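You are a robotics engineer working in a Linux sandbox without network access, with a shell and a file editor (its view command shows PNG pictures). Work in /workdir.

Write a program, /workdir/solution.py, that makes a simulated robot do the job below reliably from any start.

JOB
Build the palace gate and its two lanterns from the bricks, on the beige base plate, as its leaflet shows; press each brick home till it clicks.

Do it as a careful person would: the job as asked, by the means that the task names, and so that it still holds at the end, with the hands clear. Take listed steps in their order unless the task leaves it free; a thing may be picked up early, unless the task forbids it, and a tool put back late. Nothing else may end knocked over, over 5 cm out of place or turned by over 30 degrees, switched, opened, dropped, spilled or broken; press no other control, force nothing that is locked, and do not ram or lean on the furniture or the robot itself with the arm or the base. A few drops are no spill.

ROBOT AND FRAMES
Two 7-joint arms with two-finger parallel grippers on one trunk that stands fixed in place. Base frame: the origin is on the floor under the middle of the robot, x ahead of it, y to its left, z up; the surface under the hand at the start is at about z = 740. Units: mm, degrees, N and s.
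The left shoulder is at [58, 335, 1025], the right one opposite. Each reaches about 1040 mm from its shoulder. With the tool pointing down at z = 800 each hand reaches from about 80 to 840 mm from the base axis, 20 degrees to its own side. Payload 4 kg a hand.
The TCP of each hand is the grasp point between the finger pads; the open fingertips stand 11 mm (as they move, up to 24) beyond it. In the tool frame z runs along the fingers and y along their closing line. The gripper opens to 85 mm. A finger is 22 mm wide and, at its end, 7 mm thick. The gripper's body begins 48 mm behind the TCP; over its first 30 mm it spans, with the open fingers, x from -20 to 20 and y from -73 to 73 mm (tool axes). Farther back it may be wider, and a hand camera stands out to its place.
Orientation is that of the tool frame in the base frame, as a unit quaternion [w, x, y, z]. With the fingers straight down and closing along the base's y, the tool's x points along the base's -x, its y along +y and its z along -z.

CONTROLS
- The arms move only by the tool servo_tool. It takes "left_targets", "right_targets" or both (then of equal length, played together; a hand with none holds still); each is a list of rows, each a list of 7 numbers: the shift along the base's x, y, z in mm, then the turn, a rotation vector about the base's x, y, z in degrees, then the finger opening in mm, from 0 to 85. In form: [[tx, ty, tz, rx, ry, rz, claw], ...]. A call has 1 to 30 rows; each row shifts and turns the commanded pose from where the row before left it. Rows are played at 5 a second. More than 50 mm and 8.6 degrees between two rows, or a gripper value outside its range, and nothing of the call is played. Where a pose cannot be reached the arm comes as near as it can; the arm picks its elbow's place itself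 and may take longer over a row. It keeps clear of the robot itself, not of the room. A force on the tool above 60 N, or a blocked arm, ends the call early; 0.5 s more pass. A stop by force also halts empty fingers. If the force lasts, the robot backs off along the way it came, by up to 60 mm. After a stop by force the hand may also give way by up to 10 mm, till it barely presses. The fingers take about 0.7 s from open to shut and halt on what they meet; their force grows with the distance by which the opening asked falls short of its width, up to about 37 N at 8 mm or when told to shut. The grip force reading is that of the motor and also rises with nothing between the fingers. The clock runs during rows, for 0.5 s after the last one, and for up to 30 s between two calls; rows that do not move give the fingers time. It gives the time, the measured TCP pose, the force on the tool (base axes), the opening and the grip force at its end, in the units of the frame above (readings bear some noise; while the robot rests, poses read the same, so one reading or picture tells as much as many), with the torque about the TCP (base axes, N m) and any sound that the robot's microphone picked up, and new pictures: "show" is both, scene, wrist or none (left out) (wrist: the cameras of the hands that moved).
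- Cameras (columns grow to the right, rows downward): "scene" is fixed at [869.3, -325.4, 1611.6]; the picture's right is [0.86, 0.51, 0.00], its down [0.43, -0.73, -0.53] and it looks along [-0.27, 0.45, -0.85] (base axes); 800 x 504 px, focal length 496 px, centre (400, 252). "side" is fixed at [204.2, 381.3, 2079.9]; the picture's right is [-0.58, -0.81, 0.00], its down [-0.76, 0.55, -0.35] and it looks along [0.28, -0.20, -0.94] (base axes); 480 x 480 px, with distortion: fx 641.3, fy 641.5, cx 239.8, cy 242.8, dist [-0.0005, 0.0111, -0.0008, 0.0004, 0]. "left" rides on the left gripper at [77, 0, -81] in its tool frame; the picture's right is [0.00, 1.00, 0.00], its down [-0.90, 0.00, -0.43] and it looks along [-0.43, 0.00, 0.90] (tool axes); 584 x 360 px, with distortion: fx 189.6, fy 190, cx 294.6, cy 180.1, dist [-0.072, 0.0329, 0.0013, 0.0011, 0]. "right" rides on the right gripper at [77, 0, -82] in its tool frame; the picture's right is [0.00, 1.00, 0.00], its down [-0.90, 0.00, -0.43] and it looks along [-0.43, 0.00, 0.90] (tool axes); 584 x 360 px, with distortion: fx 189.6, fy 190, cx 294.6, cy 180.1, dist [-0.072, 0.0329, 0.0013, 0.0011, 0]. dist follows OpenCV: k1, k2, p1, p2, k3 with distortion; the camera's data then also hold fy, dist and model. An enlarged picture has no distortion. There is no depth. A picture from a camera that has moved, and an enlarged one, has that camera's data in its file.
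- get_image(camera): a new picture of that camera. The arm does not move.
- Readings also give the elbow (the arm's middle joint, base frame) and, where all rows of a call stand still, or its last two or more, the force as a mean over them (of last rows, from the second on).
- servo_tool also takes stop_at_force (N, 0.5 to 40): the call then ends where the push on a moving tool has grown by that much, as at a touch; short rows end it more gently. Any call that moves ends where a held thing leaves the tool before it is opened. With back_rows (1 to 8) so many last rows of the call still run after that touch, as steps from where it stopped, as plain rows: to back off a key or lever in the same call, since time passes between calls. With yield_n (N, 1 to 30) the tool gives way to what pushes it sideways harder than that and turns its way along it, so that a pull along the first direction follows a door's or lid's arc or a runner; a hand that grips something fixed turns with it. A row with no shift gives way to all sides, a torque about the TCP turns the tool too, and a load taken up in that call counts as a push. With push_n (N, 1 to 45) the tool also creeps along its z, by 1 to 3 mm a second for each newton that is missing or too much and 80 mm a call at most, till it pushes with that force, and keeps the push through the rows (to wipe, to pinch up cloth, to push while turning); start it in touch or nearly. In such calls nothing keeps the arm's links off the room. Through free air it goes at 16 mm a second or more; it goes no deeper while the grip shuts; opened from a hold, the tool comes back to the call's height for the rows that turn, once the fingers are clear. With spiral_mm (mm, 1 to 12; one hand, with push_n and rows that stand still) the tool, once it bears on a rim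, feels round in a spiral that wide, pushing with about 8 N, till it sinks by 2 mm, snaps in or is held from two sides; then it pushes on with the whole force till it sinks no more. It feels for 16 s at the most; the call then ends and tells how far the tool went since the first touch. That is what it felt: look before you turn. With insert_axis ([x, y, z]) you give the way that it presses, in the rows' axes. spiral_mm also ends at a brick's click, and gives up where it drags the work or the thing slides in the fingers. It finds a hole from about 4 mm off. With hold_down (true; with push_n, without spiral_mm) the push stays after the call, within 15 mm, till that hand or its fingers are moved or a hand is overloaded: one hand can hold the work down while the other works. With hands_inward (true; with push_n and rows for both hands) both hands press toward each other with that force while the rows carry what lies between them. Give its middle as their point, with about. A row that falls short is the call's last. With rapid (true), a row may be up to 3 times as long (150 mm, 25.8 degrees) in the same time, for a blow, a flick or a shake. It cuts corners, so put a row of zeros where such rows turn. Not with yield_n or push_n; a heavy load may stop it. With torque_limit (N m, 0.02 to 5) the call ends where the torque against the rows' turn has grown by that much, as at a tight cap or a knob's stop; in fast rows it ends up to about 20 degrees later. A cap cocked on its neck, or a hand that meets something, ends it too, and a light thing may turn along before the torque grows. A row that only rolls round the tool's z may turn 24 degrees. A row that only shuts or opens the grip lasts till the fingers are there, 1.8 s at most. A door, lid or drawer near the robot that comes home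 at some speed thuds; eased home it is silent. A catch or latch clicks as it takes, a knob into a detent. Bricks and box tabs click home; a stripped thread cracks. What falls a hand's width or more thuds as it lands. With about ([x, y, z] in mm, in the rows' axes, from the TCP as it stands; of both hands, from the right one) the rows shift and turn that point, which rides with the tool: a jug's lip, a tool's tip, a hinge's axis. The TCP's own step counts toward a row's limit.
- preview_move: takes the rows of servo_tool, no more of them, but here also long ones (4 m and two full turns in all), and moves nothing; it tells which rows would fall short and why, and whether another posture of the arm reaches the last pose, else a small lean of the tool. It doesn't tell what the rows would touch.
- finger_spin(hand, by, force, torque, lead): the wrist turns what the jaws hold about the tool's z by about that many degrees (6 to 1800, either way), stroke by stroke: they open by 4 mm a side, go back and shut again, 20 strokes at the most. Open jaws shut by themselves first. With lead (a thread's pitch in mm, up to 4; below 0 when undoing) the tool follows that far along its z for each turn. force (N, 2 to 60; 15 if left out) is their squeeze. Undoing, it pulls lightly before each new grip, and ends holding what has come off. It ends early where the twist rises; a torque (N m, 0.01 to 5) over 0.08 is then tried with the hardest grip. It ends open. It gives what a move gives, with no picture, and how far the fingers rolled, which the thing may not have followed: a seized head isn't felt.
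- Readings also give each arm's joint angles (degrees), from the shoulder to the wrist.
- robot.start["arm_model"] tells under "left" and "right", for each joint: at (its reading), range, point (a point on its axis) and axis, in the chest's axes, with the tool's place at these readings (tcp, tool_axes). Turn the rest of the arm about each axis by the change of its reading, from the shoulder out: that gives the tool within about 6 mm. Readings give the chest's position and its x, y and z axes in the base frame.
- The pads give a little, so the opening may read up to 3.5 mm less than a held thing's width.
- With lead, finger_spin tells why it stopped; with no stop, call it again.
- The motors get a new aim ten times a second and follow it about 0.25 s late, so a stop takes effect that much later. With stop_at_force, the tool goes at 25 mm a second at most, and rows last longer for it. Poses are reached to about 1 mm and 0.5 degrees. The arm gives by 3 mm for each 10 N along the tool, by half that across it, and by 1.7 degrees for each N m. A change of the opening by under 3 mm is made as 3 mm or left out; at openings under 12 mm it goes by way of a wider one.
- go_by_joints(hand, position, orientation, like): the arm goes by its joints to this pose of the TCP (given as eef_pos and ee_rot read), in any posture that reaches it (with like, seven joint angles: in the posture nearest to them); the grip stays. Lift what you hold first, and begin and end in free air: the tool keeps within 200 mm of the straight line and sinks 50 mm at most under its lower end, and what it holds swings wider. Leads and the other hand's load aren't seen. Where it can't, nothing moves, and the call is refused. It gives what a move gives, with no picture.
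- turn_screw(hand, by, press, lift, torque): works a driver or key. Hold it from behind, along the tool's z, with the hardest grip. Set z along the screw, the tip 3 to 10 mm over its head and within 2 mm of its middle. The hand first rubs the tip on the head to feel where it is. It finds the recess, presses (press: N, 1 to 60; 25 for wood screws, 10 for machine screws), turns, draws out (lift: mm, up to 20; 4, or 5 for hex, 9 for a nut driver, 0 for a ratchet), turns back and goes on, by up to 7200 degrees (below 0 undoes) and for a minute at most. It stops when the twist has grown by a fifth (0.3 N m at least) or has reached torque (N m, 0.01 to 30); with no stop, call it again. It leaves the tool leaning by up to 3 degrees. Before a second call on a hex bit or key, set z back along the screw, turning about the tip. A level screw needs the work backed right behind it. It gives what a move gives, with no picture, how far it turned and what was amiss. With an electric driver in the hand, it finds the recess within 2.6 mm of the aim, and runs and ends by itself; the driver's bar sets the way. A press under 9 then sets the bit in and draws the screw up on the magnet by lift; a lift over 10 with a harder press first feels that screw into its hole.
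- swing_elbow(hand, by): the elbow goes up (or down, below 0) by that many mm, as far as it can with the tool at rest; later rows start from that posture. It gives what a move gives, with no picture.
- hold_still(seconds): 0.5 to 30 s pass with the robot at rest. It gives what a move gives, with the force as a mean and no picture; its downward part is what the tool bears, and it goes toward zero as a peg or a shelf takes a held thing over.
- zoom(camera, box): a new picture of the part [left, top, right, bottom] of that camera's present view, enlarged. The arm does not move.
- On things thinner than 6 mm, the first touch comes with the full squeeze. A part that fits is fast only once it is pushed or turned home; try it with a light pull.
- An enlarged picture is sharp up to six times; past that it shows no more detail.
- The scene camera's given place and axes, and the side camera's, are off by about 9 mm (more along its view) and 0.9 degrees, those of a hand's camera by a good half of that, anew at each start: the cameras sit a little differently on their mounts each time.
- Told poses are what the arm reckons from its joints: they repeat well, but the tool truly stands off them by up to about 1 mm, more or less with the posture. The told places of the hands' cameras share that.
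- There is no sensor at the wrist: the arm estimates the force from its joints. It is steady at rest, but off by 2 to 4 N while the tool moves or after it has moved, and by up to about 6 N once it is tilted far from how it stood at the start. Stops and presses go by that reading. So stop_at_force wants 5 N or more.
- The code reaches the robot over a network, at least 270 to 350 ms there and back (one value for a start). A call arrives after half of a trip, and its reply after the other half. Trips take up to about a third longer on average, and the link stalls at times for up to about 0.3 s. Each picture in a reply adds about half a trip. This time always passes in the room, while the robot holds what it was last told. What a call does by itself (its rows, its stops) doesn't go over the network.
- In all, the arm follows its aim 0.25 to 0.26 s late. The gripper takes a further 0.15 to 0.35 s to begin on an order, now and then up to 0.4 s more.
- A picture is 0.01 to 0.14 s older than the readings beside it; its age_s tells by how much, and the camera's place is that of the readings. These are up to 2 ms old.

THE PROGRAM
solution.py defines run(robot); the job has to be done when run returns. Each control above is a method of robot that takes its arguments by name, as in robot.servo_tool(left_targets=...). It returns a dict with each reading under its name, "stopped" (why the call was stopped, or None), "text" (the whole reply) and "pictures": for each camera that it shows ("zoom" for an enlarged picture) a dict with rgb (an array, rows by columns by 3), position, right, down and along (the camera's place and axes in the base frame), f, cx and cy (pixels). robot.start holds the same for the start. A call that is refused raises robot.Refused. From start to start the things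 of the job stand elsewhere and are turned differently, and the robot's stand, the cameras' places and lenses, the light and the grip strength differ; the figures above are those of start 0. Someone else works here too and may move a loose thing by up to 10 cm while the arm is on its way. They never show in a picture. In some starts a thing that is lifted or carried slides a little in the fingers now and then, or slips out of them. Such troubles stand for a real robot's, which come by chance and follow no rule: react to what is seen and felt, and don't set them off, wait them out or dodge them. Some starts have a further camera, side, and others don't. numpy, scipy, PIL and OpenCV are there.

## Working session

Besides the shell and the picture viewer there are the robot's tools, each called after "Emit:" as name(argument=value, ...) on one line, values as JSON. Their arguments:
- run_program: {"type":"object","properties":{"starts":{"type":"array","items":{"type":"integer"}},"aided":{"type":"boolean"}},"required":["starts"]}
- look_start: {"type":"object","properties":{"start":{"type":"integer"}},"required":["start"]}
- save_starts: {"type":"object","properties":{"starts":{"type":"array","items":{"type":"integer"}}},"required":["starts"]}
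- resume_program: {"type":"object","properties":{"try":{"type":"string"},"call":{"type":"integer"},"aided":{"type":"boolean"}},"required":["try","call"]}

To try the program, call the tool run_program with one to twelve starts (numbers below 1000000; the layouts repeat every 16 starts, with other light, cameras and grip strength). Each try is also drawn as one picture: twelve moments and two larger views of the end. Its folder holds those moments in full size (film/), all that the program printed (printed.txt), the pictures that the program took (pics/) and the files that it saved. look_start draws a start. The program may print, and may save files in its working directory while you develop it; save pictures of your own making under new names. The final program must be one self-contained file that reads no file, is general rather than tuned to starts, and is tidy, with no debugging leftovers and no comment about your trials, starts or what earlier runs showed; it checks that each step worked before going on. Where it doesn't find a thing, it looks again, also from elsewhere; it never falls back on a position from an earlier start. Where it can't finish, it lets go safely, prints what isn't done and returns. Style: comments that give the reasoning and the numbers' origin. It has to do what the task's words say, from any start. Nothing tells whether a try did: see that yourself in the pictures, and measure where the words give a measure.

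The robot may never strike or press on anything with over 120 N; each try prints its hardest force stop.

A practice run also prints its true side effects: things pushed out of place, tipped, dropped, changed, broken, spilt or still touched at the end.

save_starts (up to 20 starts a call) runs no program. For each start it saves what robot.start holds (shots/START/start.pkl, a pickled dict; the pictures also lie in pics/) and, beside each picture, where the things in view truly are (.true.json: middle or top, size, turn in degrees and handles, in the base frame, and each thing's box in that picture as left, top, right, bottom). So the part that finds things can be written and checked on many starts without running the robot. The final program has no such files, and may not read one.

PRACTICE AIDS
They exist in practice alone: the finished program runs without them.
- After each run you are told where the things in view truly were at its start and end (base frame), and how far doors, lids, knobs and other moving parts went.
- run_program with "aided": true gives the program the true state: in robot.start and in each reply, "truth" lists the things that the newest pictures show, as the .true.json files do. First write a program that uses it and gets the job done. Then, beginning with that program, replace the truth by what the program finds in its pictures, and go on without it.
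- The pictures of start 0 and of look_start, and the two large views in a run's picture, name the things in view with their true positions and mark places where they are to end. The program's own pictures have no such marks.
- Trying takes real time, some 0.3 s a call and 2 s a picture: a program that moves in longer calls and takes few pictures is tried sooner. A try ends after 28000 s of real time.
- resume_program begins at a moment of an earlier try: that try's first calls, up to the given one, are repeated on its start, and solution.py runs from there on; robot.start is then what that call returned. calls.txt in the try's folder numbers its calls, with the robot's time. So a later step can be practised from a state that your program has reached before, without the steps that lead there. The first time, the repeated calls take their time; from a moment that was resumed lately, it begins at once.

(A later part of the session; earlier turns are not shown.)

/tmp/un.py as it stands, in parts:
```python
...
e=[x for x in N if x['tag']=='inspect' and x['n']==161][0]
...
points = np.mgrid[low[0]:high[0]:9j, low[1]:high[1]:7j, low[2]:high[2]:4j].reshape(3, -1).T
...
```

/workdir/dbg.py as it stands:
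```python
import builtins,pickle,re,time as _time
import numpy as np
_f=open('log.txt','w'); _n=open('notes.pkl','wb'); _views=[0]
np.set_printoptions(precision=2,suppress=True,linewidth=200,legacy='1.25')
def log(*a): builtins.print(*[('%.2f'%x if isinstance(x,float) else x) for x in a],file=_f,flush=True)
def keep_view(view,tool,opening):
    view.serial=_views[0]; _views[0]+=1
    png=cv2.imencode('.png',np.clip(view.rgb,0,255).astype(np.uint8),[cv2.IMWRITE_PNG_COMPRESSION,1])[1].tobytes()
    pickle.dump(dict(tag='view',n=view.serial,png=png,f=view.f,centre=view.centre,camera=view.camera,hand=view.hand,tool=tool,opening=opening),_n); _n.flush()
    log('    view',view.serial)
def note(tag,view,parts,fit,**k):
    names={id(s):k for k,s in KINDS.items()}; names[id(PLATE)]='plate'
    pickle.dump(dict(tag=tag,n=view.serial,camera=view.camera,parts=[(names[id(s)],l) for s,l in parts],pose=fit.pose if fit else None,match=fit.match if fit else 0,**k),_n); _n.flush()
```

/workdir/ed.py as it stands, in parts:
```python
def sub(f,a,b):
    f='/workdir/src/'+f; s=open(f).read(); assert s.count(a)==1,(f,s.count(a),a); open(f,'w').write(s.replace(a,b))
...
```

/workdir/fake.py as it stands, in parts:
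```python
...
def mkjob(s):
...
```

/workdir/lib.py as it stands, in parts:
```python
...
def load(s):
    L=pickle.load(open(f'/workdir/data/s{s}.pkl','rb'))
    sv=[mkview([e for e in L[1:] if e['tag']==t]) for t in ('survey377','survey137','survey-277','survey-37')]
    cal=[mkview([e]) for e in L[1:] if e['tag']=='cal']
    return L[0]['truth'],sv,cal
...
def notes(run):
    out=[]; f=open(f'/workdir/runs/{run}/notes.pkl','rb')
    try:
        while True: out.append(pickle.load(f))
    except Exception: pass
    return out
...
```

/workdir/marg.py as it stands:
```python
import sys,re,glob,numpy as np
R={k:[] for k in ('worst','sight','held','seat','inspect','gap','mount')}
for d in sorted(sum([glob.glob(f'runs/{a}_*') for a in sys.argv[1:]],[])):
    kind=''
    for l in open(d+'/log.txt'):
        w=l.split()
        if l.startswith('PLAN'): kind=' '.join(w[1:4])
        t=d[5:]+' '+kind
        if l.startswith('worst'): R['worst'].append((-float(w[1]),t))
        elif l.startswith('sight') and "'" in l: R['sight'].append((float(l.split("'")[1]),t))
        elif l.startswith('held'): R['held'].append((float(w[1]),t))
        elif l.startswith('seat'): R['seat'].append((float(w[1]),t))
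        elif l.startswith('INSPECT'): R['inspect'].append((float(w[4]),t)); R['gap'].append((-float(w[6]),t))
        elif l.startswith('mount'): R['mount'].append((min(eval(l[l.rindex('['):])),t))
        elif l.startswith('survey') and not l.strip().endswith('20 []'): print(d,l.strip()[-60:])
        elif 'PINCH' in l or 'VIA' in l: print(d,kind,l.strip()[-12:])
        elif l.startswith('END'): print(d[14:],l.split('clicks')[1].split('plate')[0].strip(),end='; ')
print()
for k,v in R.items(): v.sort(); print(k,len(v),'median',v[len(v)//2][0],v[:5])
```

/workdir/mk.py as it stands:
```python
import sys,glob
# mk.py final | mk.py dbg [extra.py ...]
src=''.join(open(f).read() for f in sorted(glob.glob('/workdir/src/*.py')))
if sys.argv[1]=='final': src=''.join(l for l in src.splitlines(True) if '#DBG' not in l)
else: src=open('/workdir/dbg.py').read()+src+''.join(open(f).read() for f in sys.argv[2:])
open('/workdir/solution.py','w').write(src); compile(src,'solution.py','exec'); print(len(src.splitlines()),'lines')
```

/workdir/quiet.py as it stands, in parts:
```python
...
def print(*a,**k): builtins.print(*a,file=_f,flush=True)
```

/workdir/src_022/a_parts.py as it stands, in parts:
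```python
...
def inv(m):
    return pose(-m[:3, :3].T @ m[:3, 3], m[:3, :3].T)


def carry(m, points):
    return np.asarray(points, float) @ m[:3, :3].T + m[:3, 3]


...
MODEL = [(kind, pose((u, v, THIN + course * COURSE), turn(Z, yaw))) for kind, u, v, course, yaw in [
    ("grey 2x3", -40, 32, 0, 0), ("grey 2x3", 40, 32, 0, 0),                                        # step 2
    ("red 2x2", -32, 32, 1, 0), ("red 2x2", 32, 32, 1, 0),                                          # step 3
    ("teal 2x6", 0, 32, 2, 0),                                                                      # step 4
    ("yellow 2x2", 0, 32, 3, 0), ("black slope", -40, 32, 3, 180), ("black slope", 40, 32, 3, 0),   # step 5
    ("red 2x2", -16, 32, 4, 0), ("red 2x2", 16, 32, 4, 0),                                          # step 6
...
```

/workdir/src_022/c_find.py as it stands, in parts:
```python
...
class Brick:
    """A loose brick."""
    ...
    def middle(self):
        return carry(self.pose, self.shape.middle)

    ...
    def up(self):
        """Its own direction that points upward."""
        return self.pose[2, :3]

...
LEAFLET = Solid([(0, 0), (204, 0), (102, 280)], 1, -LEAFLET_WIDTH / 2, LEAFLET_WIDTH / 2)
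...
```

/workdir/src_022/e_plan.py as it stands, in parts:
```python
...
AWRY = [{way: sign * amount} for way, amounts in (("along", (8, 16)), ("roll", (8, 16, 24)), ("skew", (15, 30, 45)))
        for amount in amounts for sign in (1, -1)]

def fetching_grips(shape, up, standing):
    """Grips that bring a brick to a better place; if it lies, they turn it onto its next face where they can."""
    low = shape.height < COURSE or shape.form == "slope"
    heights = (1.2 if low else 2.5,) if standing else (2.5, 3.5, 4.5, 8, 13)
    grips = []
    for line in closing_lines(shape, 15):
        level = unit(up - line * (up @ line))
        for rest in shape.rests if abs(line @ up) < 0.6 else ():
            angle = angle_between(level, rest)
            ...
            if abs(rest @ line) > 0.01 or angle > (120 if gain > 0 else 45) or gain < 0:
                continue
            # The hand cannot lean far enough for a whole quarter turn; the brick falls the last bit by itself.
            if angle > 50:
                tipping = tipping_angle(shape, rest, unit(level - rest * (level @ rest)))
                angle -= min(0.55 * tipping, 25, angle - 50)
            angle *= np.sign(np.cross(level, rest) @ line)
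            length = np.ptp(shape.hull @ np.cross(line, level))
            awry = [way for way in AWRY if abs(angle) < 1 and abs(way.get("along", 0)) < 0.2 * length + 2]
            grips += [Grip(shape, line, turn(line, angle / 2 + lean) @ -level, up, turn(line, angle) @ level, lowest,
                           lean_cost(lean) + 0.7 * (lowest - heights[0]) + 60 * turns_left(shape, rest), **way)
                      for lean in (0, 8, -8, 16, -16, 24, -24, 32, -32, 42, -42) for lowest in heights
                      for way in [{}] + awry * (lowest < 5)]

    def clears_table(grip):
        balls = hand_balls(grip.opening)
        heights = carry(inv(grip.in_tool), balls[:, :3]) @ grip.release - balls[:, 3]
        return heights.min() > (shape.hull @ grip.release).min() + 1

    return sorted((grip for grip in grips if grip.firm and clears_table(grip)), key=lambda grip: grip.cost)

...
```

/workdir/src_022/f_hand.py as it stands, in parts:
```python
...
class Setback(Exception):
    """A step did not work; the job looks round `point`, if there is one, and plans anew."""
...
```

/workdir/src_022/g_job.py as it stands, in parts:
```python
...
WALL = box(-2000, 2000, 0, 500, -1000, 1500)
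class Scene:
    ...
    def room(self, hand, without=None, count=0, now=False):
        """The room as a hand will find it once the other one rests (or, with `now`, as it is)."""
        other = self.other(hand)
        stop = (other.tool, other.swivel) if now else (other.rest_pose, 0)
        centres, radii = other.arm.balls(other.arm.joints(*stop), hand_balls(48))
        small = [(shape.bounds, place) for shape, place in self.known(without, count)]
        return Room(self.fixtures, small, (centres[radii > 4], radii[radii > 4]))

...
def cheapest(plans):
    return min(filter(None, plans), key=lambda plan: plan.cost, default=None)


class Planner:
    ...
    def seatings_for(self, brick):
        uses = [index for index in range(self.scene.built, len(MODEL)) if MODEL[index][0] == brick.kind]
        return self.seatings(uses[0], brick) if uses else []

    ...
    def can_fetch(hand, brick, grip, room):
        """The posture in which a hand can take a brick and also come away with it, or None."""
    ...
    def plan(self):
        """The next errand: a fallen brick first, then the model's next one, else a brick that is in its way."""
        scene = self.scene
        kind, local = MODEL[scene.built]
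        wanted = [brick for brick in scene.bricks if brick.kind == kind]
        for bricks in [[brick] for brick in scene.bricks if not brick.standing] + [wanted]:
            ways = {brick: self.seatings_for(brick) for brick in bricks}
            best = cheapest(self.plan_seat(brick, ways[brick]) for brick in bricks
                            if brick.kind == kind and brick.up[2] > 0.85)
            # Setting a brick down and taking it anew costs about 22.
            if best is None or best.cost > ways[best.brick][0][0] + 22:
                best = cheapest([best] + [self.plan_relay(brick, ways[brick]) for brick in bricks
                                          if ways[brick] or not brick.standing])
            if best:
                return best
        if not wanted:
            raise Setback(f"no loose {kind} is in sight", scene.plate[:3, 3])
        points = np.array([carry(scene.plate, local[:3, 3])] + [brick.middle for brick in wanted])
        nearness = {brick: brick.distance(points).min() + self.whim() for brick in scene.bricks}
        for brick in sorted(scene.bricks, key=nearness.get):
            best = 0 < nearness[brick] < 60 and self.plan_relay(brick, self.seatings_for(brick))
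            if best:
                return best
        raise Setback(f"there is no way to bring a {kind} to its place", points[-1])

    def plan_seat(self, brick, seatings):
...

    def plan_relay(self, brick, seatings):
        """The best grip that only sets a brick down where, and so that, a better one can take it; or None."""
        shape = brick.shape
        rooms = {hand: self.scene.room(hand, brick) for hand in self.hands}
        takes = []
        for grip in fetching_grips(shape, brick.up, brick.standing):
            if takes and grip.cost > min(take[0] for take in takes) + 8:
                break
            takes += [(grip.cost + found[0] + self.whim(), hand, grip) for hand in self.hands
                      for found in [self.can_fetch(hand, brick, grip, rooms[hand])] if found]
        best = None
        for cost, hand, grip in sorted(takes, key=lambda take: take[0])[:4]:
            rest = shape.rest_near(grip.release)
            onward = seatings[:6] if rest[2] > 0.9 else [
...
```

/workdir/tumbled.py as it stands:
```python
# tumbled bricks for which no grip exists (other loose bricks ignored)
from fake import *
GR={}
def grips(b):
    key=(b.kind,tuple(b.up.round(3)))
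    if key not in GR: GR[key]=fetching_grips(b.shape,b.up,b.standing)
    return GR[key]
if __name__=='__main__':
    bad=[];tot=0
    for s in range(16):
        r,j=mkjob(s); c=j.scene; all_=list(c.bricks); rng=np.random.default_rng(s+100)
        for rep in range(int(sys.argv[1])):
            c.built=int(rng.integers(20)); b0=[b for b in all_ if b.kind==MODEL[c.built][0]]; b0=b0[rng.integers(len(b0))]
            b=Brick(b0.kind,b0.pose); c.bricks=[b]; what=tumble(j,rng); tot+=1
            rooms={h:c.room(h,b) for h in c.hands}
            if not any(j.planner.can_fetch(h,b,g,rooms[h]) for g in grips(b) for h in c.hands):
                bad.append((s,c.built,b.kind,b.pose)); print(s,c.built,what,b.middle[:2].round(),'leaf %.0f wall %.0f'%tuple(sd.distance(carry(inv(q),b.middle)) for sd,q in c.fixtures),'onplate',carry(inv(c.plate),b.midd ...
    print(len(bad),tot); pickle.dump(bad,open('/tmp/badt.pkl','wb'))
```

```bash
cd /workdir && cat > /tmp/hard.py <<'EOF'
from fake import *
import lib
def hard():
    todo=[]
    for run,s in (('022_start227',3),('020_start12',12),('018_start99',3)):
        N=notes(run); e=[x for x in N if x['tag']=='round'][-1]
        r,j=mkjob(s); c=j.scene
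        c.fixtures=[(LEAFLET,e['fixtures'][0])]+[(WALL,p) for p in e['fixtures'][1:]]
        c.bricks=[Brick(k,p) for k,p in e['bricks']]; c.plate=e['plate']; c.built=len(e['parts'])-1
        b=[b for b in c.bricks if not b.standing] or [b for b in c.bricks if b.kind==MODEL[c.built][0]]
        todo.append((run,j,b[0]))
    for s,k,P in pickle.load(open('/tmp/bad.pkl','rb')):
        r,j=mkjob(s); b=Brick(k,P); j.scene.bricks=[b]; todo.append((s,j,b))
    for s,built,k,P in pickle.load(open('/tmp/badt.pkl','rb')):
        r,j=mkjob(s); b=Brick(k,P); j.scene.bricks=[b]; j.scene.built=built; todo.append((s,j,b))
    return todo
if __name__=='__main__':
  for name,j,b in hard():
    c=j.scene; rooms={h:c.room(h,b) for h in c.hands}; rng=np.random.default_rng(0); out=[]
    for rep in range(3):
        t=time.time()
        lib.AWRY=[dict(zip(('along','roll','skew'),rng.uniform(-1,1,3)*(12,24,45))) for _ in range(60)]
        G=fetching_grips(b.shape,b.up,b.standing)
        out.append('%d/%d %.0fs'%(sum(bool(j.planner.can_fetch(h,b,g,rooms[h])) for g in G for h in c.hands),len(G),time.time()-t))
    print(name,c.built,b.kind,b.up.round(1),b.middle.round(),carry(inv(c.plate),b.middle)[:2].round(),out,flush=True)
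EOF
time ./py /tmp/hard.py
```

```text
022_start227 1 grey 2x3 [0. 0. 1.] [834. 403. 750.] [-252.  369.] ['2/1100 2s', '1/1220 2s', '0/1188 2s']
020_start12 12 black slope [0. 0. 1.] [689.   5. 761.] [-22. -14.] ['0/1588 4s', '0/1908 5s', '0/1710 5s']
018_start99 1 grey 2x3 [1. 0. 0.] [808. 422. 764.] [ 274. -350.] ['117/4468 8s', '137/5062 9s', '150/5656 10s']
3 0 grey 2x3 [0. 0. 1.] [837. 393. 750.] [-240.  371.] ['0/1100 1s', '0/1220 2s', '2/1188 2s']
9 0 black slope [0. 0. 1.] [927. 417. 750.] [-332. -328.] ['0/713 1s', '0/796 1s', '0/755 1s']
11 0 grey 2x3 [0. 0. 1.] [841. 490. 750.] [-568.  207.] ['7/1100 1s', '2/1220 1s', '0/1188 1s']
0 15 white round [1. 0. 0.] [585. 122. 766.] [ 2. 47.] ['0/2736 8s', '0/2254 8s', '0/3032 10s']
2 19 black cap [-1.  0.  0.] [611.   0. 766.] [-14.  -7.] ['0/3822 9s', '0/3819 9s', '0/4814 11s']
4 17 orange 2x2 [1. 0. 0.] [652.  57. 766.] [7. 8.] ['0/4468 9s', '0/5062 10s', '0/5656 11s']
5 19 black cap [-1.  0.  0.] [613. 109. 766.] [-2. 24.] ['0/3822 9s', '0/3819 9s', '0/4814 11s']
8 18 black cap [1. 0. 0.] [571. 132. 766.] [19.  6.] ['0/3822 10s', '0/3819 10s', '0/4814 12s']
12 14 white round [-0.  0. -1.] [695.  43. 764.] [ 18. -18.] ['0/17156 34s', '0/16480 33s', '0/18888 37s']
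12 13 yellow round [1. 0. 0.] [698.  69. 766.] [ 44. -18.] ['1/2736 6s', '0/2254 6s', '3/3032 8s']
12 11 black slope [0. 1. 0.] [698.  26. 766.] [  1. -22.] ['2/1702 4s', '0/1569 3s', '0/2142 4s']
14 11 black slope [0. 1. 0.] [529. 144. 766.] [ 3. -2.] ['0/1702 4s', '0/1569 4s', '0/2142 5s']
15 18 black cap [1. 0. 0.] [533.   4. 766.] [-11.   8.] ['0/3822 11s', '0/3819 11s', '0/4814 13s']
real	7m19.598s
user	7m36.241s
sys	0m0.273s
```

```bash
cd /workdir && ./py - <<'EOF'
from ed import *
sub('e_plan.py','def fetching_grips(shape, up, standing):','def fetching_grips(shape, up, standing, awry=AWRY):')
sub('e_plan.py','''            awry = [way for way in AWRY if abs(angle) < 1''','''            ways = [way for way in awry if abs(angle) < 1''')
sub('e_plan.py','for way in [{}] + awry * (lowest < 5)]','for way in [{}] + ways * (lowest < 5)]')
sub('g_job.py','def plan_relay(self, brick, seatings):','def plan_relay(self, brick, seatings, awry=AWRY):')
sub('g_job.py','for grip in fetching_grips(shape, brick.up, brick.standing):','for grip in fetching_grips(shape, brick.up, brick.standing, awry):')
sub('g_job.py','''        raise Setback(f"there is no way to bring a {kind} to its place", points[-1])
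''','''        # A tight corner may admit the hand only if it stands awry in all ways at once; each attempt draws new ones.
        awry = [dict(zip(("along", "roll", "skew"), draw)) for draw in self.dice.uniform(-1, 1, (90, 3)) * (12, 24, 45)]
        best = cheapest(self.plan_relay(brick, self.seatings_for(brick), awry) for brick in wanted)
        if best is None:
            raise Setback(f"there is no way to bring a {kind} to its place", points[-1])
        return best
''')
EOF
cat > /tmp/h2.py <<'EOF'
import sys; sys.path.insert(0,'/tmp')
from hard import *
for name,j,b in [hard()[i] for i in (0,3,5,12,13)]:
    c=j.scene; out=[]
    c.built=c.built if b.kind==MODEL[c.built][0] else 1
    for k in range(4):
        t=time.time()
        try:
            p=j.planner.plan(); out.append((p.brick.kind,p.goal[:2,3].round().tolist(),round(p.grip.cost),round(p.grip.opening)))
        except Setback as e: out.append('no')
        out.append('%.0fs'%(time.time()-t))
    print(name,b.kind,out,flush=True)
EOF
./py /tmp/h2.py; cat runs/022_start227/calls.txt | sed -n 88,112p | cut -c1-150
```

```text
022_start227 grey 2x3 [('grey 2x3', [725.0, 384.0], 38, 53), '3s', ('grey 2x3', [725.0, 384.0], 51, 65), '4s', ('grey 2x3', [725.0, 384.0], 57, 70), '3s', 'no', '3s']
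3 grey 2x3 [('grey 2x3', [704.0, 279.0], 59, 67), '3s', ('grey 2x3', [704.0, 279.0], 77, 80), '3s', ('grey 2x3', [704.0, 279.0], 61, 68), '3s', ('grey 2x3', [704.0, 279.0], 68, 71), '3s']
11 grey 2x3 [('grey 2x3', [641.0, 90.0], 76, 77), '3s', 'no', '3s', ('grey 2x3', [641.0, 90.0], 78, 79), '3s', ('grey 2x3', [641.0, 90.0], 72, 76), '3s']
12 yellow round [('yellow round', [555.0, 78.0], 115, 58), '23s', ('yellow round', [562.0, 77.0], 122, 55), '26s', ('yellow round', [622.0, 183.0], 109, 55), '21s', ('yellow round', [622.0, 183.0], 101, 57), '25s']
12 black slope [('black slope', [683.0, 164.0], 173, 64), '7s', 'no', '7s', ('black slope', [683.0, 164.0], 176, 64), '8s', 'no', '7s']
88 192.2 s zoom
89 192.7 s zoom
90 193.2 s zoom
91 193.7 s zoom
92 194.2 s zoom
93 194.7 s zoom
94 206.3 s go_by_joints
95 206.7 s zoom
96 207.2 s zoom
97 207.7 s zoom
98 208.3 s zoom
99 208.8 s zoom
100 209.3 s zoom
101 217.9 s go_by_joints
102 218.3 s zoom
103 218.8 s zoom
104 219.3 s zoom
105 219.8 s zoom
106 220.4 s zoom
107 220.9 s zoom
108 228.6 s go_by_joints
109 233.6 s go_by_joints
110 234.0 s zoom
111 234.5 s zoom
112 235.0 s zoom
```

```bash
cd /workdir && python3 mk.py dbg && awk 'length>120' <(grep -hv '#DBG' src/*.py) && rm -rf src_023 && cp -r src src_023; ./py marg.py 022 2>&1 | tail -30
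```

```text
2269 lines
220 [14, 6]; 221 [16, 4]; 222 [15, 5]; 223 [11, 9]; 224 [14, 6]; 225 [13, 7]; 226 [13, 7]; 227 [1, 0]; 228 [15, 5]; 229 [17, 3]; 230 [13, 7]; 231 [10, 10]; 
worst 24 median -0.18 [(-0.23, '022_start222 '), (-0.23, '022_start225 '), (-0.23, '022_start229 '), (-0.23, '022_start231 '), (-0.22, '022_start224 ')]
sight 241 median 0.8 [(0.02, '022_start224 7 black slope'), (0.04, '022_start220 15 white round'), (0.04, '022_start221 6 black slope'), (0.19, '022_start231 1 grey 2x3'), (0.6, '022_start222 10 teal 2x4')]
held 695 median 0.7 [(0.47, '022_start224 7 black slope'), (0.48, '022_start224 0 grey 2x3'), (0.49, '022_start228 15 white round'), (0.5, '022_start224 0 grey 2x3'), (0.51, '022_start223 13 yellow round')]
seat 692 median 0.78 [(0.55, '022_start224 16 orange 2x2'), (0.56, '022_start222 15 white round'), (0.56, '022_start224 17 orange 2x2'), (0.56, '022_start224 19 black cap'), (0.58, '022_start222 17 orange 2x2')]
inspect 237 median 0.74 [(0.53, '022_start224 18 black cap'), (0.55, '022_start224 17 orange 2x2'), (0.56, '022_start223 1 grey 2x3'), (0.58, '022_start222 0 grey 2x3'), (0.58, '022_start224 0 grey 2x3')]
gap 237 median 0.08 [(-2.98, '022_start229 10 teal 2x4'), (-2.76, '022_start229 4 teal 2x6'), (-2.68, '022_start231 4 teal 2x6'), (-2.67, '022_start228 4 teal 2x6'), (-2.56, '022_start231 10 teal 2x4')]
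mount 24 median 0.88 [(0.71, '022_start222 '), (0.76, '022_start224 '), (0.79, '022_start224 '), (0.8, '022_start228 '), (0.85, '022_start220 ')]
```

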